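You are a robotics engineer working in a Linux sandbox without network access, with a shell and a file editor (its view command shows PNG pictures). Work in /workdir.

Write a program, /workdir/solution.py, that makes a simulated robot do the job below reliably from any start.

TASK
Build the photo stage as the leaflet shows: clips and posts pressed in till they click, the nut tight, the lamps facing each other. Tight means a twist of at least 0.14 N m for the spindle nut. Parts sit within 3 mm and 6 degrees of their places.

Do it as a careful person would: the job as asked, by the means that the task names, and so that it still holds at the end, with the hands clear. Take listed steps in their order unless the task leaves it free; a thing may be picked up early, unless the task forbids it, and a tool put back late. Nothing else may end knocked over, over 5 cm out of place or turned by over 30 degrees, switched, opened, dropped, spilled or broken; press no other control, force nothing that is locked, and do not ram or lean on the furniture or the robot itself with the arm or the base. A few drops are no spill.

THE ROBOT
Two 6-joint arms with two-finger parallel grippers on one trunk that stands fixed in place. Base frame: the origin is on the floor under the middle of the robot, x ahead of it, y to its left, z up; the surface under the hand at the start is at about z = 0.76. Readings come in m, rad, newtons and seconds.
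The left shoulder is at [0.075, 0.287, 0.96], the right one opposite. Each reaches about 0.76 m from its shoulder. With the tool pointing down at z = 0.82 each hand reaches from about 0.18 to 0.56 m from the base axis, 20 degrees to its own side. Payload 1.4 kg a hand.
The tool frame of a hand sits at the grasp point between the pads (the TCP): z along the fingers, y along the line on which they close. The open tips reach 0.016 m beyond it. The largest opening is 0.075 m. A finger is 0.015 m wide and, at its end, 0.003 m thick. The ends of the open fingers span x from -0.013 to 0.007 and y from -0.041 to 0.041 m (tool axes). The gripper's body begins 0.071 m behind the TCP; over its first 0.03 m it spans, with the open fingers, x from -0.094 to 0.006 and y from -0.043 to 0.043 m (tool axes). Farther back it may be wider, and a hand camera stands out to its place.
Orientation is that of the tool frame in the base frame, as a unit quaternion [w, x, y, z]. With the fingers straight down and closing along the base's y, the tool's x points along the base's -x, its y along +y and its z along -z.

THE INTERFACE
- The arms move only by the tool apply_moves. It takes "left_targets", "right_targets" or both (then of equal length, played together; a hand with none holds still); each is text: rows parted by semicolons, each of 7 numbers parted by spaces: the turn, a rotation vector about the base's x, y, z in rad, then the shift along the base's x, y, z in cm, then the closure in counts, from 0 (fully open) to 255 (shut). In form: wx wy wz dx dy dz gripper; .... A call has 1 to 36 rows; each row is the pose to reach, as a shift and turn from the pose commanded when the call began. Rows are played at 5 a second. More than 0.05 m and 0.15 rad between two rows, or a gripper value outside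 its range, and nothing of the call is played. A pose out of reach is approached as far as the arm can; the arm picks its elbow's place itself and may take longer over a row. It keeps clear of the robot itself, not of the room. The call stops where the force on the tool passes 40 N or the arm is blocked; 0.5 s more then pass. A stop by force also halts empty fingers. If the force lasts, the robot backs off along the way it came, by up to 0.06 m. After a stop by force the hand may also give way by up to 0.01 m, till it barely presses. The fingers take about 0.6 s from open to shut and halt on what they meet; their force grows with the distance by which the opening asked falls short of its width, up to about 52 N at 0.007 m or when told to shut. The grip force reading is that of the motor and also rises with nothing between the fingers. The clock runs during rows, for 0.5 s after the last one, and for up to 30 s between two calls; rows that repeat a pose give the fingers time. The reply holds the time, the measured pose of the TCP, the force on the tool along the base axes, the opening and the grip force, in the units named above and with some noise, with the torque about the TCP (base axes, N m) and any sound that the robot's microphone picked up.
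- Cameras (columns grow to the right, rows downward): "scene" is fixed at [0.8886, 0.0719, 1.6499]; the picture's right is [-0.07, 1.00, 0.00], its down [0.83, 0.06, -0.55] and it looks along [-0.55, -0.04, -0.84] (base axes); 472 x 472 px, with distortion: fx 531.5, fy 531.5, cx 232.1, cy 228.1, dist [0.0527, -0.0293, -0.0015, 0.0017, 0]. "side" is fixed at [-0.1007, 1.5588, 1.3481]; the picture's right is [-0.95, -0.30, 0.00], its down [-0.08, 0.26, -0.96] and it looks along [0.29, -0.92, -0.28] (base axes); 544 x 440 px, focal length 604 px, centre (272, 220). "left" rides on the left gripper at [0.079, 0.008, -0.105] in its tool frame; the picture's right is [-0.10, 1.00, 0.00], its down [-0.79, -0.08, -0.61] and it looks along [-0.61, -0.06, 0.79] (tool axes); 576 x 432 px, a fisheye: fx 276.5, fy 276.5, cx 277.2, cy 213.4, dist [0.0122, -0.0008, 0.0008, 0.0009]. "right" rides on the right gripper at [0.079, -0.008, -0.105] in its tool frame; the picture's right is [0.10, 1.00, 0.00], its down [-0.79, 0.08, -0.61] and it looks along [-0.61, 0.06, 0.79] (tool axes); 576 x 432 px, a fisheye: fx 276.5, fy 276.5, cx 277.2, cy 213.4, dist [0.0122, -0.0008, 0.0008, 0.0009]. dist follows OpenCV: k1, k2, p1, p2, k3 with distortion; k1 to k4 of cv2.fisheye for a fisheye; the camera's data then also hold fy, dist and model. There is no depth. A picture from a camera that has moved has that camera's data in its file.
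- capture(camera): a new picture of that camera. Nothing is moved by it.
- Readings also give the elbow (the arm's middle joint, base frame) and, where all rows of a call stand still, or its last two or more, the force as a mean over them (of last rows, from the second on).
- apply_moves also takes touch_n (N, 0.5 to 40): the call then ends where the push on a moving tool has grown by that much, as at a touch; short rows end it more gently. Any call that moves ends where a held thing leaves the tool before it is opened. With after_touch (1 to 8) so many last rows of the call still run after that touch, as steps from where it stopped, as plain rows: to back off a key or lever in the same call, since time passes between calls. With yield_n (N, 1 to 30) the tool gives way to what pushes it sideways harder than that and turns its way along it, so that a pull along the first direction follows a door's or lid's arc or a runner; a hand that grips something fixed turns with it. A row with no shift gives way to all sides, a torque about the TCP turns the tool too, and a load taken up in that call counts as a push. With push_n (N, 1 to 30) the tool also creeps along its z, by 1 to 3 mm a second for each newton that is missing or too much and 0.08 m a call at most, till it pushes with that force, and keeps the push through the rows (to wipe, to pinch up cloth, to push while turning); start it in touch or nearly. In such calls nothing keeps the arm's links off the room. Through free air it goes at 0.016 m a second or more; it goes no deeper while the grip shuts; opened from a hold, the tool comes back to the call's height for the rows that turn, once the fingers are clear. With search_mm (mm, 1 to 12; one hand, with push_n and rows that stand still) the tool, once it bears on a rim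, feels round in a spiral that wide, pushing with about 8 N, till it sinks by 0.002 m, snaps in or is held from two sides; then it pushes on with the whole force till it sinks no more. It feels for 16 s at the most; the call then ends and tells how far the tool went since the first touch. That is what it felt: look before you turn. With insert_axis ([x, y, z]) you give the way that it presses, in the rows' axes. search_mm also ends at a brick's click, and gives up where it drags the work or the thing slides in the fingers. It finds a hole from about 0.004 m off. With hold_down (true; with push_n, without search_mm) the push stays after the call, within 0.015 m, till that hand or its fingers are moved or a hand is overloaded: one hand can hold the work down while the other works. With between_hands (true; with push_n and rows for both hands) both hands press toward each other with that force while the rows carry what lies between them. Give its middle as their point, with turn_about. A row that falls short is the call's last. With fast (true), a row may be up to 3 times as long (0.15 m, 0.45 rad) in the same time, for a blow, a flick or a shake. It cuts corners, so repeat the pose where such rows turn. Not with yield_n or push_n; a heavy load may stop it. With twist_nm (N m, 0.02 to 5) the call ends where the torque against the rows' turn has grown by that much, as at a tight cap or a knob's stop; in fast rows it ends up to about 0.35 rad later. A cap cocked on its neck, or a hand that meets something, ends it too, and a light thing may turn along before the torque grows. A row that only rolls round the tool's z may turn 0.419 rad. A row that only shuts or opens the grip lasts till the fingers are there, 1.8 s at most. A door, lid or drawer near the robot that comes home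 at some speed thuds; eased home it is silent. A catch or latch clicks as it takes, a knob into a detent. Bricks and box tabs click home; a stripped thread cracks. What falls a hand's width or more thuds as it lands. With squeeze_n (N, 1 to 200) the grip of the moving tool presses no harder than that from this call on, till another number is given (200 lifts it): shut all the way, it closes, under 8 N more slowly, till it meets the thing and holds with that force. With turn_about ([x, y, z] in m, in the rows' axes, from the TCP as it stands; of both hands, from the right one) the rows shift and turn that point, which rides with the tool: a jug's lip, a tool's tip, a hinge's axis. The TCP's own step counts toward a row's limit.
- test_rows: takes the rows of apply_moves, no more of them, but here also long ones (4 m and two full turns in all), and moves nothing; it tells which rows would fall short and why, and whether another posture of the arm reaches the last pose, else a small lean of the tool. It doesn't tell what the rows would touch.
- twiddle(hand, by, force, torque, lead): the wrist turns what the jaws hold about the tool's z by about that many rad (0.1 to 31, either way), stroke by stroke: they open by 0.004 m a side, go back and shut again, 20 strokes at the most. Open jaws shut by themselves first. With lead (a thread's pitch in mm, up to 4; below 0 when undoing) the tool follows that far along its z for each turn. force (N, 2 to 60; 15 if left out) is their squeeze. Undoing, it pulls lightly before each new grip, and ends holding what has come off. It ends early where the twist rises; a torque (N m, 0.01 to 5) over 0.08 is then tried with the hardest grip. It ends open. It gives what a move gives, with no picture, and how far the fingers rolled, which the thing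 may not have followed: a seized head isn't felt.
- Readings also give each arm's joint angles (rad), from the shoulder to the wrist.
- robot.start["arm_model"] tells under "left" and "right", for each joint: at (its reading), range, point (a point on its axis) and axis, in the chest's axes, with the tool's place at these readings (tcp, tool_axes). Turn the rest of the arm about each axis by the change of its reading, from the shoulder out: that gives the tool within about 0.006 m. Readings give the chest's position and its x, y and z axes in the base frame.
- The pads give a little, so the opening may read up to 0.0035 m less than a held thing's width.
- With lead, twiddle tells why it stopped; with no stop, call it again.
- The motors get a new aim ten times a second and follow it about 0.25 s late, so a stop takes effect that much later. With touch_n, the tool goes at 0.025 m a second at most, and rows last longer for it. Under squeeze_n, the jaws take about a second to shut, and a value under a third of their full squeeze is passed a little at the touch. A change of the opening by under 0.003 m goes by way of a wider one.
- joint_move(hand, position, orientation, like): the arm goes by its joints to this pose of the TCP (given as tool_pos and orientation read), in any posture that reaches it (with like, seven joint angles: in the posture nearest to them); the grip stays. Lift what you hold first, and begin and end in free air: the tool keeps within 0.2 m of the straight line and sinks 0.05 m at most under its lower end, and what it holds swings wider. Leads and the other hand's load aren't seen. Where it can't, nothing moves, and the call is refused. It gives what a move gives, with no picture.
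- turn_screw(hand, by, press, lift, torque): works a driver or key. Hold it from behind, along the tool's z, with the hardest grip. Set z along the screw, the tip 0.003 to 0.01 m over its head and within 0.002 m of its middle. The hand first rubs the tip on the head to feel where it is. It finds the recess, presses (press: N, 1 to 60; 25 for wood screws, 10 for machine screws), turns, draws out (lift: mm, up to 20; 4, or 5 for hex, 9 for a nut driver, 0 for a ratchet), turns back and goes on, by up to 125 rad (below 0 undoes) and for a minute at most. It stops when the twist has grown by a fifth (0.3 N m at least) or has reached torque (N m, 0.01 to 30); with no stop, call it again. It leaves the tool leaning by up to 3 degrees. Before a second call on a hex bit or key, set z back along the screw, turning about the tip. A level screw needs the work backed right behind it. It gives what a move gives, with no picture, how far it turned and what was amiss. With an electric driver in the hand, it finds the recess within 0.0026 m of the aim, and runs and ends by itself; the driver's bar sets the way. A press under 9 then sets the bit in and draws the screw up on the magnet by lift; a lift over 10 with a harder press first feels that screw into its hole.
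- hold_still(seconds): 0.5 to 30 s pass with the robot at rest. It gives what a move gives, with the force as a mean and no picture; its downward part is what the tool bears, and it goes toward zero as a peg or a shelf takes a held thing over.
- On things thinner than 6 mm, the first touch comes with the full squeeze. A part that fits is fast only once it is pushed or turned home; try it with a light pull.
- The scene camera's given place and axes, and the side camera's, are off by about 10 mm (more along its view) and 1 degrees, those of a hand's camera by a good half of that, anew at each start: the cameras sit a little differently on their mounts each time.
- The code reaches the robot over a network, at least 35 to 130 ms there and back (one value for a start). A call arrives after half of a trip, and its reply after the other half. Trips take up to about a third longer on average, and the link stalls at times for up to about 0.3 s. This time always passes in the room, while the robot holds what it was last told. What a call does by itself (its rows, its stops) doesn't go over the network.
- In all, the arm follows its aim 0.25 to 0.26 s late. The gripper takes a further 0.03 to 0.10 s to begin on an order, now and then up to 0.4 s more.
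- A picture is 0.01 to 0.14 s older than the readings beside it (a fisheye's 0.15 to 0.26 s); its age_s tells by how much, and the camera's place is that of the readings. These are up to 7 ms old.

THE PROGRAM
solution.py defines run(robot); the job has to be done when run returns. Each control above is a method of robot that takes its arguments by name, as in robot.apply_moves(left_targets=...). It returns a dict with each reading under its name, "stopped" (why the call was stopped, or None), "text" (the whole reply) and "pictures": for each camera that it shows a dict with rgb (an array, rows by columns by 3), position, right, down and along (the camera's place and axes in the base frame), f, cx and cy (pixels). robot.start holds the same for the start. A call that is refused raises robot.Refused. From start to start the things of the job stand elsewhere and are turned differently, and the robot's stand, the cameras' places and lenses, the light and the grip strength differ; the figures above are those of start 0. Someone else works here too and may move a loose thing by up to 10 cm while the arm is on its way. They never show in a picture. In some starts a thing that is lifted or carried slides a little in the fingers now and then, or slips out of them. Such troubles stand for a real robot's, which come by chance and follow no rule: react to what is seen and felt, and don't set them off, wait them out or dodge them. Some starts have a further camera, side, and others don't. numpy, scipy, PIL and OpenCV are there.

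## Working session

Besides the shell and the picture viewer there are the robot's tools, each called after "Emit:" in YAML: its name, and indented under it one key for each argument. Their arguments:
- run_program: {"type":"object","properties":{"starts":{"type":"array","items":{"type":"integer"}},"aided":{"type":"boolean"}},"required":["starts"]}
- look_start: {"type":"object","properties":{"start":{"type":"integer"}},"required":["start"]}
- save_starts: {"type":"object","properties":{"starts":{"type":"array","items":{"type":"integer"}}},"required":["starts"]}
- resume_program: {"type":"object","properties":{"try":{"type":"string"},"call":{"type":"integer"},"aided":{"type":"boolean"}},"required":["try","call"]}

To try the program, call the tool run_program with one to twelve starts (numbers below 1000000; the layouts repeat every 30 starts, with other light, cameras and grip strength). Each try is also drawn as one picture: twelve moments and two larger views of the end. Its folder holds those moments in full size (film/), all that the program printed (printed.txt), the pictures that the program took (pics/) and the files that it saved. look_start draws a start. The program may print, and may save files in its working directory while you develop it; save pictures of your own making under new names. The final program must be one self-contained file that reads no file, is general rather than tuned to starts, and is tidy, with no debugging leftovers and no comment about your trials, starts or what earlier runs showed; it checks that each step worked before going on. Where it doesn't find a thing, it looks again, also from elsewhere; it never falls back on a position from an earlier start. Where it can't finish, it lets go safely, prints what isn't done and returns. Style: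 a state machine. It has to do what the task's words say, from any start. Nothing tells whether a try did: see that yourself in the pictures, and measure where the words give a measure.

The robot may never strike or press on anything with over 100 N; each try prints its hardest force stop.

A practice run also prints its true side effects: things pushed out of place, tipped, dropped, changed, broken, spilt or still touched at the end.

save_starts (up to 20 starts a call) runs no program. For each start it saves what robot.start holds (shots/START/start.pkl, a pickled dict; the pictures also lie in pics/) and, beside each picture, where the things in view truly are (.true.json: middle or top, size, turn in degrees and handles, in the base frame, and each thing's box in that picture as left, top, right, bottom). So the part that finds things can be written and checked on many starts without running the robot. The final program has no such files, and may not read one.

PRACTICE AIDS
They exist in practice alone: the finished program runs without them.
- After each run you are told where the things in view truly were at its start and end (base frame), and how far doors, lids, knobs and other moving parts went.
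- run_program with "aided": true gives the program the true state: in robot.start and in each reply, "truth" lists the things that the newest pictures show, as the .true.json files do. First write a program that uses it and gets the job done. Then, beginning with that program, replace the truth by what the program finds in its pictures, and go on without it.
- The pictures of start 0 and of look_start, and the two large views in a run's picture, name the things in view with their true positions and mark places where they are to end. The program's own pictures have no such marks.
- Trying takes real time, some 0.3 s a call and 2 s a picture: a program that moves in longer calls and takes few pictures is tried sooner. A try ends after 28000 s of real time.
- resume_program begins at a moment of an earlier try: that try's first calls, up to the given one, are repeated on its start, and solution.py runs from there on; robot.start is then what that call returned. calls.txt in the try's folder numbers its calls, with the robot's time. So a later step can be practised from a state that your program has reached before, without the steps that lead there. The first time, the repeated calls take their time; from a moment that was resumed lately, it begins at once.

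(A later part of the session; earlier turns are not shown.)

```bash
cd /workdir; cat fake.py | head -80; (python fake.py 24 > /tmp/fake24.txt 2>&1 &) ; cat src/job.py src/seats.py
```

```text
"""rough stand-in for the robot, for dry runs"""
import numpy as np,pickle,json,sys,time,os,cv2
import solution as Z
from mont import load
def truth(s):
    T={}
    for c in ['scene','left','right','side']:
        try: d=json.load(open(f'/workdir/shots/{s}/pics/000_{c}.true.json'))
        except: continue
        for t in d['things']: T[(t['name'],tuple(t['centre']))]=t
    return list(T.values())
KIND={'bearing ring':'ring','white platter':'platter','spindle nut':'nut','red plinth':'plinth','lamp post':'post','yellow card clip':'clip','lamp head':'lamp','orange filter':'orange','blue filter':'blue','green backdrop':'backdrop'}
def true_pose(t):
    n=KIND[t['name']];K=Z.KINDS[n];yaw=np.radians(t['yaw'])
    if n=='clip' and t['tilt']>60:
        return Z.pose(Z.rz(yaw),t['centre'][:2]+[t['foot_top_z'][0]])@K.rests[2 if t['foot_top_z'][1]-t['foot_top_z'][0]>.0225 else 1]
    return Z.pose(Z.rz(yaw),t['centre'][:2]+[max(t['foot_top_z'][0],Z.BOARD if t['tilt']>3 else 0)])
class Fake:
    class Refused(Exception): pass
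    def __init__(s,n):
        s.start=load(n); tr=s.start['truth']=truth(n); s.t=0; s.rng=np.random.default_rng(n); s.npic=0; s.run=0; s.text=''
        s.q={h:Z.joints_of(h,s.start[h+'_joint angles']) for h in Z.HANDS}; s.aim=dict(s.q); s.w={h:.075 for h in Z.HANDS}
        s.off={h:s.rng.normal(0,.02,6) for h in Z.HANDS}; s.held={h:None for h in Z.HANDS}
        b=[t for t in tr if t['name']=='stage base'][0]; s.B=Z.pose(Z.rz(np.radians(b['yaw']+90)),b['centre'][:2]+[.788])
        b=[t for t in tr if 'backdrop' in t['name']][0]; K=Z.pose(Z.rz(np.radians(b['yaw'])),b['centre'][:2]+[Z.BOARD])@Z.pose(None,[-.055,-.293,0])
        s.things=[['base',s.B],['board',K]]+[[KIND[t['name']],true_pose(t)] for t in tr if t['name'] in KIND]
        s.steps=Z.leaflet_steps(); s.rays={}
        for st in s.steps: st.P=(st.host.P if st.host else s.B)@st.seat
    def tool(s,h,q=None): return Z.forward(h,(s.q[h] if q is None else q)+s.off[h])
    def reply(s):
        r=dict(stopped=None,time=s.t,pictures={},text='',heard=s.text); s.text=''
        for h in Z.HANDS:
            band=Z.FRICTION; lag=s.aim[h]-s.q[h]; play=np.clip(lag/np.array([0.005, 0.025, 0.02, 0.02, 0.012, 0.012]),-1,1)
            q=s.q[h]-Z.ARM_ERRORS[Z.GIVE]*Z.weight_torque(h,s.q[h])-Z.ARM_ERRORS[Z.PLAY]*play
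            T=Z.forward(h,q);x,y,z,w=Z.Rotation.from_matrix(T[:3,:3]).as_quat();k=Z.SIDE[h]
            r.update({h+'_tool_pos':T[:3,3],h+'_orientation':[w,x,y,z],h+'_width':s.w[h]-.001*(s.held[h] is not None),h+'_wrist_force':[0,0,0],h+'_ft_torque':[0,0,0],h+'_finger_force':0,h+'_joint angles':[-k*q[0],q[1],0,q[2],q[3],k*q[4]+np.pi/2,k*q[5]]})
        return r
    def joint_move(s,hand,position,orientation):
        w,x,y,z=orientation; s.aim[hand]=Z.inverse(hand,Z.pose(Z.Rotation.from_quat([x,y,z,w]).as_matrix(),position)); return s.reply()
    def hold_still(s,seconds): s.t+=seconds; return s.reply()
    def twiddle(s,**k): r=s.reply(); r['stopped']='twist'; return r
    def move(s,h):
        q=s.q[h]; shift=Z.ARM_ERRORS[Z.GIVE]*Z.weight_torque(h,q); a=s.aim[h]+shift
        ahead,back=Z.FRICTION+Z.FRICTION_PER_NM*np.abs(Z.weight_torque(h,q))+np.abs(Z.ARM_ERRORS[Z.PLAY]); n=s.rng.normal(0,1,6)*[.0013,.0023,.0033,.003,.002,.002]
        new=np.where(a-q>ahead*1.12,a-ahead+n,np.where(q-a>back*1.12,a+back+n,q))
        if s.held[h]:
            th,G=s.held[h]; P=s.tool(h)@G; N=s.tool(h,new)@G
            for st in s.steps:
                if st.name!=th[0]: continue
                d=P[:3,3]-st.P[:3,3]; e=N[:3,3]-st.P[:3,3]; low=st.entry if st.name=='nut' and 0 else 0
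                if st.name=='nut' and np.linalg.norm(d[:2])<.002 and (d[2]<st.entry+.0003 or s.run>0):
                    turn=-Z.rotvec(N[:3,:3]@P[:3,:3].T)[2]
                    if s.run>.5 or turn>.01:
                        turn=min(turn,39-s.run); s.run+=turn
                        N=Z.pose(Z.rz(-turn)@P[:3,:3],st.P[:3,3]+[0,0,st.entry*(1-s.run/39)]); new=Z.inverse(h,N@Z.inv(G))-s.off[h]; continue
                    elif e[2]<d[2]: new=q; continue
                if np.linalg.norm(d[:2])<.008 and -.003<d[2]<st.entry+.02:
                    if d[2]>st.entry+1e-5 and e[2]<st.entry: new=q+(new-q)*(d[2]-st.entry)/(d[2]-e[2])
                    elif d[2]<st.entry+1e-5:
                        J=Z.jacobian(h,q+s.off[h]); way=np.linalg.solve(J,[0,0,0,0,0,-1.]); f=way@(Z.STIFFNESS*(a-q)); fr=np.abs(way)@(Z.STIFFNESS*(ahead if f>0 else back))*.8
                        dz=np.sign(f)*max(abs(f)-fr,0)/(way@(Z.STIFFNESS*way))
                        if np.linalg.norm(d[:2])>.0013 and d[2]>st.entry-.0005:
                            if e[2]<d[2]: new=q
                        else:
                            if f-fr>2 and d[2]<.001 and st.fix=='click' and not hasattr(st,'clicked'): s.text+='a click'; st.clicked=1
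                            new=q+way*min(dz,d[2])+np.linalg.solve(J,np.r_[0,0,0,-d[:2],0])
        def low(q):
            T=s.tool(h,q); z=Z.apply(T,[(x,y,.016) for x in(-.006,.0063) for y in (-.01,.01)])[:,2].min()
            if s.held[h]: z=min(z,Z.apply(T@s.held[h][1],Z.KINDS[s.held[h][0][0]].skin)[:,2].min())
            return z
        if low(new)<.7655 and low(new)<low(q): new=q+(new-q)*np.clip((low(q)-.7655)/(low(q)-low(new)),0,1)
        s.q[h]=new
        if s.held[h]: s.held[h][0][1]=s.tool(h)@s.held[h][1]
    def grip(s,h,w):
        T=s.tool(h)
        if s.held[h]:
            if w>s.w[h]+.001: s.held[h]=None; s.w[h]=w
            return
        if w<s.w[h]:
            for th in s.things[2:]:


# ---------------------------------------------------------------- the state machine

MOST_TROUBLES, MOST_MOVES = 8, 40


class Job(NutFitter):
    """Each state does one piece of the work and gives the next state; after a trouble the work goes on at "again"."""

    def __init__(self, robot):
        super().__init__(robot)
        self.steps = leaflet_steps()
        self.things = [self.world.add(step.name) for step in self.steps]
        self.step, self.plan, self.hand, self.again = None, None, None, self.calibrating
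        self.uncalibrated, self.troubles = list(HANDS), 0
        self.unchecked = [step for step in self.steps if step.name in ('plinth', 'lamp', 'orange', 'blue', 'backdrop')]

    def run(self):
        state = self.starting
        while state:
            try:
                state = state()
            except (Trouble, self.robot.Refused) as trouble:
                state = self.troubled(state, trouble)
        undone = [step.title for step in self.steps if not step.done]
        print('not done: ' + ', '.join(undone) if undone else 'the photo stage is built')

    def troubled(self, state, trouble):
        print('%s: %s' % (self.step.title if self.step else 'looking round', trouble))
        counter = self.step or self
        counter.troubles += 1
        if self.step and self.step.thing and self.step.thing.parent is None and counter.troubles % 2 == 0:
            self.step.thing.found = False
        if state == self.leaving:
            return None
        if state == self.giving_up:
            return self.leaving
        return self.giving_up if counter.troubles > MOST_TROUBLES else self.retreating

    def starting(self):
        for arm in self.arms.values():
            arm.anchor()
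        for hand in HANDS:
            self.calibrate_mount(hand)
        return self.calibrating

    def calibrating(self):
        while self.uncalibrated:
            self.calibrate(self.uncalibrated[0])
            self.uncalibrated.pop(0)
        self.review()
        return self.surveying

    def surveying(self):
        self.again = self.surveying
        views = [view for view, _ in self.shots]
        self.find_board(views)
        self.find_all(views, scatter=0.02 * self.troubles)
        if not all(thing.found for thing in self.things):
            self.find_all(views, leniency=0.9, scatter=0.06)
        self.shots = []
        return self.choosing

    def choosing(self):
        self.step = next((step for step in self.steps if not step.done), None)
        if self.step is None:
            return self.checking
        if self.step.thing and self.step.thing.parent is self.host(self.step):
            self.hand = None
            return self.verifying
        if self.step.thing is None:
            twins = [step for step in self.steps if step.name == self.step.name]
            things = [thing for thing in self.things if thing.name == self.step.name]
            if len(twins) > 1:
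                things = min(things, things[::-1], key=lambda order: sum(map(self.bother, twins, order)))
            for step, thing in zip(twins, things):
                step.thing = thing
        return self.planning

    def bother(self, step, thing):
        """What it would cost to bring one of two like parts to a seat."""
        planner = Planner(self.world, thing, self.board)
        found = thing.found and planner.direct(planner.starts(), self.goal(step), step)
        return found[0].cost + found[1].cost if found else 20

    def planning(self):
        step, thing, self.again = self.step, self.step.thing, self.planning
        step.moves += 1
        if step.moves > MOST_MOVES:
            return self.giving_up
        if not thing.found:
            return self.seeking
        held = thing.parent in HANDS
        self.plan = Planner(self.world, thing, self.board, step.troubles).plan(
            self.goal(step), step, self.present_grasp(thing) if held else None)
        if not held:
            return self.raking if self.plan.way == 'rake' else self.taking
        return {'seat': self.seating, 'board': self.setting_down, 'air': self.handing_over,
                'aside': self.setting_aside}[self.plan.way]

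    def seeking(self):
        self.seek(self.step.thing, self.goal(self.step))
        far, _ = gap(self.world.pose(self.step.thing), self.goal(self.step))
        if far > 0.003 or self.step.fix == 'screw':
            return self.planning
        self.step.turned = nearest_turn(self.step.thing.kind, self.step.seat,
                                        inv(self.world.pose(self.host(self.step))) @ self.world.pose(self.step.thing))
        self.world.put(self.step.thing, self.host(self.step), self.step.place, spread(0.8, 10, 0.3, 1.5))
        return self.pressing if self.step.fix == 'click' else self.verifying

    def taking(self):
        if self.grip(self.step.thing, self.plan.take):
            self.lift(self.plan.take.hand, LIFT)
        return self.planning

    def raking(self):
        self.rake(self.step.thing, self.plan.take, self.plan.then, min(2 + self.step.moves / 2, 8))
        return self.planning

    def setting_down(self):
        self.put_down(self.step.thing, self.plan.then.pose)
        return self.planning

    def setting_aside(self):
        self.set_aside(self.step.thing)
        self.step.thing.found = False
        return self.planning

    def handing_over(self):
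        self.hand_over(self.step.thing, self.plan.then)
        return self.planning

    def seating(self):
        step, self.hand = self.step, self.step.thing.parent
        step.turned = inv(self.world.pose(self.host(step))) @ self.plan.then.pose
        self.insert(step)
        self.again = {'screw': self.tightening, 'click': self.pressing, None: self.verifying}[step.fix]
        if step.fix == 'click' and self.arms[self.hand].clicked():
            self.again = self.finishing
        self.release(step)
        return self.again

    def tightening(self):
        step = self.step
        self.hand = self.tighten(step)
        self.world.put(step.thing, self.base, step.seat, spread(0.5, 1, 0.3, 3))
        if self.examine(step, [self.look(self.hand)]) and self.height(step) > 0.004:
            raise Trouble('the nut binds before it is down')
        return self.finishing

    def pressing(self):
        step, self.again = self.step, self.pressing
        if self.press_top(step):
            return self.finishing
        if step.troubles == 0:
            raise Trouble('no click was heard')
        return self.verifying

    def verifying(self):
        step, self.again = self.step, self.verifying
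        thing, hands = step.thing, [self.hand] if self.hand else []
        if not self.examine(step, map(self.look, hands)) or self.fault(step):
            self.world.loosen(thing, spread(0.5, 1, 0.2, 1))
            place = self.world.pose(thing)[:3, 3]
            if not self.examine(step, self.survey(place + self.chance.uniform(-0.07, 0.07, (2, 3)) * [1, 1, 0])):
                self.again = self.planning
                raise self.lost(thing, 'is not in its seat')
        return {None: self.finishing, 'turn': self.turning, 'place': self.planning}[self.fault(step)]

    def turning(self):
        self.step.moves += 1
        if self.step.moves > MOST_MOVES:
            return self.giving_up
        self.turn_straight(self.step)
        return self.verifying

    def finishing(self):
        """Notes a part as seated; only a lamp's turn and the backdrop's place stay as they were seen."""
        step = self.step
        if step.name not in ('lamp', 'backdrop'):
            self.world.put(step.thing, self.host(step), step.place, spread(0.4, 0.5, 0.2, 0.3))
        step.done = True
        if step.host and step.host.name == 'lamp' and self.fault(step.host):
            step.host.done, self.step = False, step.host
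            return self.turning
        return self.choosing

    def checking(self):
        """A last look at the parts that sit loosely; one that is amiss is done again."""
        self.again = self.checking
        views = self.survey(apply(self.base.T, [(-0.06, 0.08, 0), (-0.06, -0.08, 0)])) if self.unchecked else []
        for step in list(self.unchecked):
            self.unchecked.remove(step)
            self.world.loosen(step.thing, spread(0.3, 1.0 * (step.name == 'lamp'), 0.2, 0.5))
            step.done = self.examine(step, views) and not self.fault(step)
        return self.leaving if all(step.done for step in self.steps) else self.choosing

    def retreating(self):
        """Takes the hands off what they may touch."""
        for hand, arm in self.arms.items():
            if arm.grip and not self.load(hand):
                arm.open_to(min(OPENING, arm.width + 0.012))
            if self.world.tool(hand)[2, 3] < 0.92 and Room(self.world, hand).clearance(arm.q, arm.width) < 0.025:
                self.lift(hand, LIFT)
        return self.again

    def giving_up(self):
        for hand in HANDS:
            if self.load(hand):
                self.set_aside(self.load(hand))
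        self.retreating()
        return self.leaving

    def leaving(self):
        for hand in HANDS:
            self.park(hand)
        return None


def run(robot):
    Job(robot).run()


# ---------------------------------------------------------------- the job, as the leaflet shows it

class Step:
    """A part and its seat: the step whose part carries it (else the base), its pose there (mm, degrees),
    how far it slides in, from how high over that it is lined up, how it is made fast, and what is to be seen beside it."""

    def __init__(self, title, name, host, point, yaw, entry, hover=14, fix=None, marks=()):
        self.title, self.name, self.host, self.fix, self.marks = title, name, host, fix, marks
        self.seat = self.turned = pose(rz(np.radians(yaw)), np.array(point) / 1000)
        self.entry, self.hover, self.rise = entry / 1000, hover / 1000, (entry + hover + 10) / 1000
        self.thing, self.done, self.troubles, self.moves = None, False, 0, 0

    @property
    def place(self):
        """The pose of the seated part; a round one counts as not turned."""
        return self.seat if KINDS[self.name].round else self.turned


def leaflet_steps():
    ring = Step('bearing ring', 'ring', None, SPINDLE + (0,), 0, 36.6)
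    platter = Step('platter', 'platter', None, SPINDLE + (10,), 0, 26.6)
    nut = Step('spindle nut', 'nut', None, SPINDLE + (27,), 0, 7.5, 16, fix='screw', marks=[platter])
    plinth = Step('plinth', 'plinth', None, SPINDLE + (15,), 0, 12, 24, marks=[platter])
    clips = [Step(side + ' clip', 'clip', None, at + (-11,), 90, 11, fix='click') for side, at in zip(HANDS, CLIP_SOCKETS)]
    posts = [Step(side + ' post', 'post', None, at + (-13,), 0, 13, fix='click') for side, at in zip(HANDS, POST_SOCKETS)]
    lamps = [Step(side + ' lamp', 'lamp', post, (0, 0, 73.3), -90 * SIDE[side], 11.7, marks=[post])
             for side, post in zip(HANDS, posts)]
    filters = [Step(name + ' filter', name, lamp, (13.6, 0, 2.9), 0, 33.1, marks=[lamp])
               for name, lamp in zip(('orange', 'blue'), lamps)]
    backdrop = Step('backdrop', 'backdrop', None, (CLIP_SOCKETS[0][0], 0, 5.8), 90, 17.2, marks=clips)
    return [ring, platter, nut, plinth] + clips + posts + lamps + filters + [backdrop]
```

```bash
cd /workdir; cat src/skills.py src/plan.py
```

```text
# ---------------------------------------------------------------- handling parts

GRIP_FORCE = 40
SLIDE = np.diag(np.r_[np.radians([0.7, 4, 0.7]), 0.003, 0.0003, 0.003] ** 2)


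def nearest_turn(kind, P, wanted):
    """The pose that looks the same as P and is nearest to a wanted one."""
    if not kind.round:
        return min((P @ turn for turn in kind.turns), key=lambda T: gap(T, wanted)[1])
    M = (inv(P) @ wanted)[:3, :3]
    return P @ pose(rz(np.arctan2(M[1, 0] - M[0, 1], M[0, 0] + M[1, 1])))


class Handler(Finder):
    """Takes parts, passes them on and puts them down."""

    def present_grasp(self, thing):
        return Grasp(inv(thing.T), self.grasp.point, self.grasp.width, flat=self.grasp.flat, rough=self.grasp.rough)

    def close_on(self, thing, hand, grasp):
        """Shuts the fingers, which square the part up and centre it; if they have it, notes it as held."""
        world, arm = self.world, self.arms[hand]
        T = inv(world.tool(hand)) @ world.pose(thing)
        arm.shut(GRIP_FORCE / 2 if grasp.rough else GRIP_FORCE)
        if not max(0.5 * grasp.width if grasp.rough else grasp.width - 0.005, EMPTY) < arm.width < grasp.width + 0.004:
            return False
        R = rot(np.cross(T[:3, :3] @ grasp.T[:3, 1], [0, 1, 0])) @ T[:3, :3]
        cov = np.diag(np.r_[np.radians([1, 2, 1]), 0.0012, 0.0004, 0.0012] ** 2)
        world.put(thing, hand, pose(R, apply(T, grasp.point) * [1, 0, 1] - R @ grasp.point), about(cov, -R @ grasp.point))
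        self.grasp = grasp
        return True

    def inspect(self, view, thing):
        """Takes in a thing from a close picture before it is grasped."""
        if thing.parent is None:
            self.world.loosen(thing, spread(0.4, 2, 1.5, 0.4))
        if not self.observe(view, thing, spread(2, 7, 5, 1)):
            raise self.lost(thing, 'is not where it was')

    def grip(self, thing, option):
        """Goes over a part, looks, and closes on it; gives False where the look calls for another grasp."""
        world, hand, arm = self.world, option.hand, self.arms[option.hand]
        grasp = option.grasp.turned(inv(world.pose(thing)) @ option.pose)
        before = world.pose(thing)
        self.make_room(hand, [self.joints_for(hand, before @ grasp.T)])
        self.travel_to(hand, shifted(before @ grasp.T, LIFT * UP), OPENING)
        self.inspect(self.look(hand), thing)
        grasp = grasp.turned(inv(world.pose(thing)) @ nearest_turn(thing.kind, world.pose(thing), before))
        T = world.pose(thing) @ grasp.T
        far, turn = gap(T, option.pose @ option.grasp.T)
        if far > 0.007 or turn > 0.12:
            return False
        arm.open_to(grasp.opening)
        there = self.reach(hand, shifted(T, 0.006 * UP) if grasp.flat else T) < 0.006
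        if there and grasp.flat:
            self.touch_down(hand, T)
        if not (there and self.close_on(thing, hand, grasp)):
            arm.open_to(grasp.opening)
            world.loosen(thing, spread(2, 5, 3, 1))
            raise Trouble('the %s hand did not get the %s' % (hand, thing.name))
        return True

    def look_at_load(self, view, thing):
        """Takes in a held part, which may have slid in the fingers."""
        slide = about(SLIDE, -thing.T[:3, :3] @ self.grasp.point)
        self.world.loosen(thing, slide / 16)
        return self.observe(view, thing, 4 * slide)

    def let_go(self, thing, parent, T, cov):
        hand = thing.parent
        self.arms[hand].ease()
        self.arms[hand].open_to(self.grasp.opening)
        self.world.put(thing, parent, T, cov)
        self.lift(hand, LIFT)

    def put_down(self, thing, P):
        """Sets a held part down; a roughly held one has turned in the fingers, and has to be looked for anew."""
        world, hand = self.world, thing.parent
        self.make_room(hand, [self.joints_for(hand, P @ inv(thing.T))])
        self.travel_to(hand, shifted(P, 0.025 * UP) @ inv(thing.T))
        if not self.grasp.rough:
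            self.look_at_load(self.look(hand), thing)
        if self.reach(hand, shifted(P, 0.007 * UP) @ inv(thing.T), 0.003) > 0.009:
            raise Trouble('something lies where the %s was to be put down' % thing.name)
        self.touch_down(hand, P @ inv(thing.T))
        self.let_go(thing, None, pose(P[:3, :3], np.r_[world.pose(thing)[:2, 3], P[2, 3]]), spread(0.5, 3, 2, 0.5))
        thing.found = not self.grasp.rough

    def set_aside(self, thing):
        """Puts a held part down just as it is held, on a free place if one is in reach."""
        world, hand, P = self.world, thing.parent, self.world.pose(thing)
        foot = np.r_[apply(P, thing.kind.middle)[:2], apply(P, thing.kind.skin)[:, 2].min()]
        for spot in Planner(world, thing, self.board).spots():
            if leeway(world.joints_for(hand, shifted(P, spot - foot) @ inv(thing.T))) > 0.03:
                return self.put_down(thing, shifted(P, spot - foot))
        for _ in range(12):
            height = world.tool(hand)[2, 3]
            self.push(hand, (0, 0, 0), 2, 0.012)
            if world.tool(hand)[2, 3] > height - 0.004:
                break
        self.let_go(thing, None, world.pose(thing), spread(10, 10, 10, 10))

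    def rake(self, thing, start, end, force):
        """Draws a part nearer, with the shut fingertips pressed on its top; it then has to be looked for anew."""
        world, hand, arm = self.world, start.hand, self.arms[start.hand]
        T, tip = start.pose @ start.grasp.T, apply(inv(start.grasp.T), start.grasp.point)
        self.make_room(hand, [self.joints_for(hand, T)])
        self.travel_to(hand, shifted(T, 0.025 * UP), 0.04)
        self.inspect(self.look(hand), thing)
        T = shifted(T, apply(world.pose(thing), thing.kind.middle) - apply(start.pose, thing.kind.middle))
        arm.open_to(0.0)
        self.reach(hand, shifted(T, 0.005 * UP))
        way = end.pose[:3, 3] - start.pose[:3, 3]
        self.push(hand, tip, force, 0.006)
        goals = [self.joints_for(hand, shifted(T, s * way)) for s in np.linspace(0.05, 1, 20)]
        arm.send([aim - self.slopes(hand, tip, q)[5] * force / STIFFNESS for aim, q in zip(arm.lead(goals), goals)])
        arm.ease()
        self.lift(hand, LIFT)
        thing.T, thing.found = end.pose, False

    def hand_over(self, thing, option):
        world, giver, taker, grasp = self.world, thing.parent, option.hand, option.grasp
        self.travel_to(giver, option.pose @ inv(thing.T))
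        self.look_at_load(self.look(giver), thing)
        self.travel_to(taker, backed(world.pose(thing) @ grasp.T, 0.045), grasp.opening, polite=False)
        seen = self.look_at_load(self.look(taker), thing)
        self.reach(taker, backed(world.pose(thing) @ grasp.T, 0.036))
        seen |= self.look_at_load(self.look(taker), thing)
        T, given = world.pose(thing) @ grasp.T, self.grasp
        if not (seen and self.reach(taker, T, 0.0015) < 0.004 and self.close_on(thing, taker, grasp)):
            self.arms[taker].open_to(grasp.opening)
            self.glide(taker, backed(T, 0.05))
            raise Trouble('the %s hand did not get the %s' % (taker, thing.name))
        self.arms[giver].open_to(given.opening)
        self.glide(giver, backed(world.tool(giver), 0.04))
        self.check_hold(taker)


# ---------------------------------------------------------------- choosing grasps

SIDE_GAP = 0.007
LIFT = 0.045
# with the elbow's angle under this, the arm can be set less and less finely
BENT = 1.15
# what it costs to put a part down and take it anew
DETOUR = 0.8
Option = collections.namedtuple('Option', 'cost hand grasp pose')
Plan = collections.namedtuple('Plan', 'take way then')


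class Grasp:
    """A pose of the tool on a part, the point between the pads, and the part's width there.
    A flat grasp reaches down to what the part lies on; a rough one only serves to shift it."""

    def __init__(self, T, point, width, cost=0.0, flat=False, rough=False):
        self.T, self.point, self.width, self.cost, self.flat, self.rough = T, point, width, cost, flat, rough
        self.opening = min(OPENING, width + 2 * SIDE_GAP - 0.004 * rough)

    def turned(self, turn):
        return Grasp(turn @ self.T, apply(turn, self.point), self.width, self.cost, self.flat, self.rough)


def hand_gap(hand, T, width, P):
    """How far some points are from a hand at the pose T."""
    P = apply(inv(T), P)
    return min(s.depth(P).min() for s in finger_solids(round(width * 1000)))


def hand_points(hand, T, width):
    balls = hand_balls(hand, round(width * 1000))
    return apply(T, balls[balls[:, 3] == 0, :3])


@functools.lru_cache(None)
def grasps_of(name):
    kind, grasps = KINDS[name], []
    for hold in kind.holds:
        frame = {'x': rz(np.pi / 2), 'y': np.eye(3), 'z': rx(np.pi / 2)}[hold.axis]
        flips = (0, np.pi) if len(kind.turns) == 1 or hold.axis == 'z' else (0,)
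        for lean, flip in itertools.product(np.radians(np.arange(-180, 180, 6) + 2), flips):
            R = frame @ rz(flip) @ ry(-lean) @ DOWN
            T = pose(R, hold.point - hold.depth * R[:, 2])
            if hold.floor is not None:
                if abs(lean) > 0.85:
                    continue
                T[2, 3] += hold.floor - apply(T, [(-0.006, 0, 0.016), (0.0063, 0, 0.016)])[:, 2].min()
            P = hand_points('left', T, hold.width + 0.002)
            palm = finger_solids(0)[2].depth(apply(inv(T), kind.skin)).min()
            if palm > 0.01 and min(s.depth(P).min() for s in kind.solids if s.thick) > 0:
                grasps.append(Grasp(T, apply(T, hold.depth * UP), hold.width, hold.cost, hold.floor is not None))
    return grasps


def rough_grasps(kind, P):
    """Grasps from all sides on a part that lies at P, whichever way its faces look."""
    points, grasps = apply(P, kind.skin), []
    middle, low, top = apply(P, kind.middle), points[:, 2].min(), points[:, 2].max()
    for heading in np.radians(np.arange(0, 360, 8)):
        across = rz(heading)[:, 1]
        reach = (points - middle) @ across
        skew = np.arccos(np.abs(across @ P[:3, :3]).max())
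        for lean, sunk in itertools.product(np.radians([-20, 0, 15, 27, 35, 39, 43, 47, 51]), (0.017, 0.011, 0.007)):
            point = np.r_[(middle + across * (reach.max() + reach.min()) / 2)[:2], max(top - sunk, low + 0.003) + 0.002]
            grasps.append(Grasp(inv(P) @ backed(tool_pose(point, heading, lean), 0.012), apply(inv(P), point),
                                np.ptp(reach), 2 * skew + 60 * (0.017 - sunk), rough=True))
    return grasps


def pokes_of(kind):
    """Poses in which the fingertips press on a part's top: shut, or one on each side of a clip's slot."""
    pokes, top = [], kind.skin[:, 2].max() * UP
    frames = [(np.eye(3), 0.0)] if kind.round else [(np.eye(3), 0.011), (rz(np.pi / 2), 0.0)]
    for (frame, width), lean in itertools.product(frames, np.radians(np.arange(-16, 50, 6))):
        R = frame @ ry(-lean) @ DOWN
        tip = np.array([np.clip(-R[2, 0] / 0.17, -1, 1) * 0.006, 0, 0.016])
        pokes.append(Grasp(pose(R, top - R @ tip), top, width))
    return pokes


def rakes(kind, P):
    """Poses in which the shut fingertips, leaning far out, bear on the top of a part that lies at P."""
    top = np.r_[apply(P, kind.middle)[:2], apply(P, kind.skin)[:, 2].max()]
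    tips = np.array(list(itertools.product((-0.006, 0.006), (-0.003, 0.003), (0.016,))))
    grasps = []
    for heading, lean, roll in itertools.product(range(-70, 71, 10), range(44, 65, 5), (-105, -90, -75, 75, 90, 105)):
        R = tool_pose(top, *np.radians([heading, lean]))[:3, :3] @ rz(np.radians(roll))
        T = pose(R, top - R @ tips.mean(0) * [1, 1, 0] - (tips @ R[2]).min() * UP)
        grasps.append(Grasp(inv(P) @ T, apply(inv(P), top), 0.0))
    return grasps


def hands_gap(giver, A, a, taker, B, b):
    """The gap between two hands with these poses and openings."""
    if balls_gap(*(moved(T, balls[balls[:, 3] > 0]) for T, balls in
                   ((A, hand_balls(giver, 0)), (B, hand_balls(taker, 0))))) < 0.006:
        return 0.0
    return min(hand_gap(giver, A, a, hand_points(taker, B, b)), hand_gap(taker, B, b, hand_points(giver, A, a)))


def backed(T, d):
    return T @ pose(None, -d * UP)


class Planner:
    """Finds how to bring a thing to a pose: straight, by way of the board, or from hand to hand.
    A whim above zero shakes up the costs, so that other grasps get their turn."""

    def __init__(self, world, thing, board, whim=0):
        self.world, self.thing, self.board, self.kind = world, thing, board, thing.kind
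        self.whim, self.chance = min(0.4 * whim, 1.0), np.random.default_rng(whim)
        self.rooms = {hand: Room(world, hand, but=[thing], other=False) for hand in HANDS}
        self.held, self.easy = thing.parent in HANDS, whim > 1
        self.stances = {}

    def effort(self, hand, grasp, P, rise, slack):
        T = P @ grasp.T
        if T[2, 2] > 0.2:
            return np.inf
        q = self.world.joints_for(hand, T, False)
        least = leeway(q)
        if least >= slack:
            least = min(least, 0.03 + leeway(self.world.joints_for(hand, shifted(T, rise * UP), False)))
        return np.inf if least < slack else 4 * max(0, 0.25 - least) + 1.2 * max(0, BENT - q[2]) + (1 + T[2, 2])

    def squeeze(self, hand, grasp, P, rise, need):
        """A cost for how little room an open hand has on its way down to a grasp."""
        least = 0.008
        for h in (0.006 if self.held and grasp.flat else 0.0025, 0.02, rise):
            T = shifted(P @ grasp.T, h * UP)
            gap_here = self.rooms[hand].clearance(self.world.joints_for(hand, T, False), grasp.opening, T, 0.008)
            if gap_here < need:
                return np.inf
            least = min(least, gap_here + 0.004 * (grasp.flat and h < 0.01))
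        return 100 * (0.008 - least)

    def best(self, hand, grasp, goals, rise, bound=np.inf, easy=False):
        """The cheapest of some (cost, pose) goals for one grasp, or None."""
        slack, need = (0.0, 0.0005) if easy or self.easy else (0.03, 0.002)
        found = None
        efforts = [(cost + self.effort(hand, grasp, P, rise, slack), i) for i, (cost, P) in enumerate(goals)]
        for cost, i in sorted(efforts):
            if cost >= bound:
                break
            cost += self.squeeze(hand, grasp, goals[i][1], rise, need)
            if cost < bound:
                bound, found = cost, Option(cost, hand, grasp, goals[i][1])
        return found

    def options(self, goals, rise, grasps=None):
        """All grasps that serve at one of the goals, the cheapest first."""
        found = [self.best(hand, grasp, goals, rise) for hand in HANDS for grasp in grasps or grasps_of(self.thing.name)]
        found = [o._replace(cost=o.cost + o.grasp.cost + self.whim * self.chance.uniform(0, 2)) for o in found if o]
        return sorted(found, key=lambda o: o.cost)

    def alike(self, P, cost=0.0):
        return [(cost, P @ turn) for turn in self.kind.turns]

    def straight(self, starts, goals, rise, suits=None):
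        """The cheapest pair of a start and one of the goals with the same grasp, or None."""
        bound, found = np.inf, None
        for start in starts:
            if start.cost >= bound:
                continue
            some = goals if suits is None else [goal for goal in goals if suits(start, goal[1])]
            end = self.best(start.hand, start.grasp, some, rise, bound - start.cost, self.held)
            if end:
                bound, found = start.cost + end.cost, (start, end)
        return found

    def spots(self, count=5):
        """Free places on the board, within reach of both hands where that can be."""
        B, size = self.world.pose(self.board), self.kind.size
        room = self.rooms['left']
        places = apply(B, [(x, y, 0) for x in np.arange(-0.135, 0.14, 0.015) for y in np.arange(-0.29, 0.3, 0.015)])
        inside = (np.abs(apply(inv(B), places)[:, :2]) < np.array([0.155, 0.315]) - size).all(1)
        free = np.min([s.depth(apply(into, places + 0.005 * UP)) for s, into in room.solids
                       if s is not self.board.solids[0]], axis=0) - size
        far = np.max([np.abs(np.linalg.norm((places - shoulder(h))[:, :2], axis=1) - 0.36) for h in HANDS], axis=0)
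        costs = 6 * far + 25 * np.maximum(0.04 - free, 0) + self.whim * self.chance.uniform(0, 1, len(far))
        costs[~inside | (free < 0.008)] = np.inf
        chosen = []
        for i in np.argsort(costs):
            if costs[i] < np.inf and len(chosen) < count and all(np.linalg.norm(places[i] - p) > 0.05 for p in chosen):
                chosen.append(places[i])
        return chosen

    def layings(self, rest):
        """Poses in which the thing could be put down in one way of lying."""
        upright = abs(rest[2, 2]) > 0.9
        yaws = np.arange(0, 2 * np.pi / (len(self.kind.turns) if upright else 1) - 0.01, np.pi / 9)
        return [pose(rz(yaw), spot) @ rest for spot in self.spots() for yaw in yaws]

    def stops(self, rest, ends):
        """Where the thing could be put down so that one of the ending grasps can take it from there."""
        goals = []
        for P in self.layings(rest):
            bound = np.inf
            for end in ends[:30]:
                again = self.best(end.hand, end.grasp, self.alike(P), LIFT, bound - end.cost)
                bound = end.cost + again.cost if again else bound
            goals += self.alike(P, bound) if bound < np.inf else []
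        return goals

    def handy(self, rest):
        """Places to put the thing down at where no end is in sight yet, with costs left to chance."""
        rng = np.random.default_rng(int(1e6 * abs(self.world.pose(self.thing)[0, 3])))
        return [goal for P in self.layings(rest) for goal in self.alike(P, rng.uniform(0, 2) - rest[2, 2])]

    def meeting(self, start, taker, grasp):
        """Where in the air the thing could be while both hands hold it."""
        giver, world = start.hand, self.world
        if giver not in self.stances:
            rng, self.stances[giver] = np.random.default_rng(0), []
            for _ in range(2500):
                T = tool_pose(rng.uniform((0.3, -0.1, 0.95), (0.48, 0.1, 1.1)),
                              -SIDE[giver] * rng.uniform(-0.6, 2.2), rng.uniform(-0.3, 1.9))
                T[:3, :3] = T[:3, :3] @ rz(rng.uniform(-1.8, 1.8))
                qs = [world.joints_for(giver, backed(T, d), False) for d in (0, 0.04)]
                if min(map(leeway, qs)) > 0.12:
                    self.stances[giver].append((min(map(leeway, qs)), qs[0], T))
        found, across = [], inv(start.grasp.T) @ grasp.T
        for least, q, T in self.stances[giver]:
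            other = world.joints_for(taker, T @ across, False)
            if leeway(other) > 0.1:
                least = min(least, leeway(other), leeway(world.joints_for(taker, backed(T @ across, 0.05), False)))
                found += [(min(least, 0.35) - 0.3 * T[2, 3], len(found), q, T, other)] if least > 0.1 else []
        for _, _, q, T, other in sorted(found, reverse=True)[:25]:
            room, P = self.rooms[giver], T @ inv(start.grasp.T)
            mine, theirs = room.balls(giver, q, T, 0.02), room.balls(taker, other, T @ across, 0.02)
            if (min(arms_gap(mine[-12:], theirs), arms_gap(theirs[-12:], mine)) > 0.02
                    and apply(P, self.kind.skin)[:, 2].min() > 0.92 and room.clearance(q, 0.02, T) > 0.025
                    and self.rooms[taker].clearance(other, 0.02, T @ across) > 0.025):
                return P
        return None

    def through_air(self, starts, ends):
        need = 0.002 if self.held else 0.004
        pairs = []
        for start, turn in itertools.product(starts, self.kind.turns[::2 if self.kind.round else 1]):
            for end in ends:
                along = start.grasp.T[:3, 2] @ turn[:3, :3] @ end.grasp.T[:3, 2]
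                if end.hand != start.hand and along < 0.35:
                    pairs.append((start.cost + end.cost + max(along, -0.4), len(pairs), start, end, turn))
        searches = 0
        for _, _, start, end, turn in sorted(pairs)[:6000]:
            a, b = start.grasp, end.grasp.turned(turn)
            if all(hands_gap(start.hand, backed(a.T, da), wa, end.hand, backed(b.T, db), wb) > need for da, wa, db, wb in
                   ((0, a.width, 0, b.opening), (0, a.opening, 0, b.width), (0, a.width, 0.012, b.opening),
                    (0.012, a.opening, 0, b.width))):
                P, searches = self.meeting(start, end.hand, b), searches + 1
                if P is not None:
                    return start, Option(end.cost, end.hand, b, P)
                if searches > 120:
                    break
        return None

    def nearer(self):
        """How to draw a thing that lies out of reach along a free way towards an arm, or None."""
        now, found = self.world.pose(self.thing), []
        skin, room = apply(now, self.kind.skin), self.rooms['left']
        for turn in np.radians(np.arange(90, 271, 15)):
            way = 0.055 * rz(turn)[:, 0]
            swept = np.concatenate([skin + s * way + 0.003 * UP for s in (0.5, 1, 1.2)])
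            if min(solid.depth(apply(into, swept)).min() for solid, into in room.solids) > 0.002:
                found += [(np.linalg.norm(now[:3, 3] + way - shoulder(hand)), turn, hand, way) for hand in HANDS]
        starts = self.options([(0.0, now)], 0.025, rakes(self.kind, now))
        for _, _, hand, way in sorted(found)[:6]:
            found = self.straight([start for start in starts if start.hand == hand], [(0.0, shifted(now, way))], 0.025)
            if found:
                return found
        return None

    def starts(self, grasp=None):
        now = self.world.pose(self.thing)
        return [Option(0.0, self.thing.parent, grasp, now)] if self.held else self.options(self.alike(now), LIFT)

    def direct(self, starts, goal, step):
        """The grasp and the turn with which the thing goes straight to its seat; a nut needs room to turn on."""
        def spins(start, P):
            return all(leeway(self.world.joints_for(start.hand, P @ pose(rz(-a)) @ start.grasp.T, False)) > 0.08
                       for a in (0.5, 1.0, 1.5))

        return self.straight([start for start in starts if not start.grasp.rough], self.alike(goal), step.rise,
                             spins if step.fix == 'screw' else None)

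    def plan(self, goal, step, grasp=None):
        """The next grasp and what to do with it; grasp is the present one where the thing is held."""
        now, starts = self.world.pose(self.thing), self.starts(grasp)
        direct = self.direct(starts, goal, step)
        bound = direct[1].cost - DETOUR if direct else np.inf
        ends = [end for end in self.options(self.alike(goal), step.rise) if end.cost < bound] if bound > 0 else []
        rests = sorted(self.kind.rests, key=lambda rest: (rest[2, 2] < 0.9, -rest[2, :3] @ now[2, :3]))[:2]
        for rest in rests:
            found = starts and ends and self.straight(starts, self.stops(rest, ends), LIFT)
            if found:
                return Plan(found[0], 'board', found[1])
        if direct:
            return Plan(direct[0], 'seat', direct[1])
        if not ends:
            raise Trouble('the place of the %s is out of reach' % step.title)
        if rests and not self.held:
            starts = starts + self.options([(1.0, now)], LIFT, rough_grasps(self.kind, now))
        if rests and (not self.held or grasp.rough):
            lying = min((rest @ turn for rest in self.kind.rests for turn in self.kind.turns),
                        key=lambda rest: -rest[2, :3] @ now[2, :3])
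            found = self.straight(starts[:20], self.stops(lying, ends) or self.handy(lying), LIFT)
            if found:
                return Plan(found[0], 'board', found[1])
        starts = [start for start in starts if not start.grasp.rough]
        found = self.through_air(starts, ends)
        if found:
            return Plan(found[0], 'air', found[1])
        found = self.straight(starts[:12], [goal for rest in self.kind.rests for goal in self.handy(rest)], LIFT)
        if found:
            return Plan(found[0], 'board', found[1])
        if self.held:
            return Plan(None, 'aside', None)
        found = self.thing.parent is None and self.kind.rests and self.nearer()
        if found:
            return Plan(found[0], 'rake', found[1])
        raise Trouble('no way to bring the %s to its place' % step.title)
```

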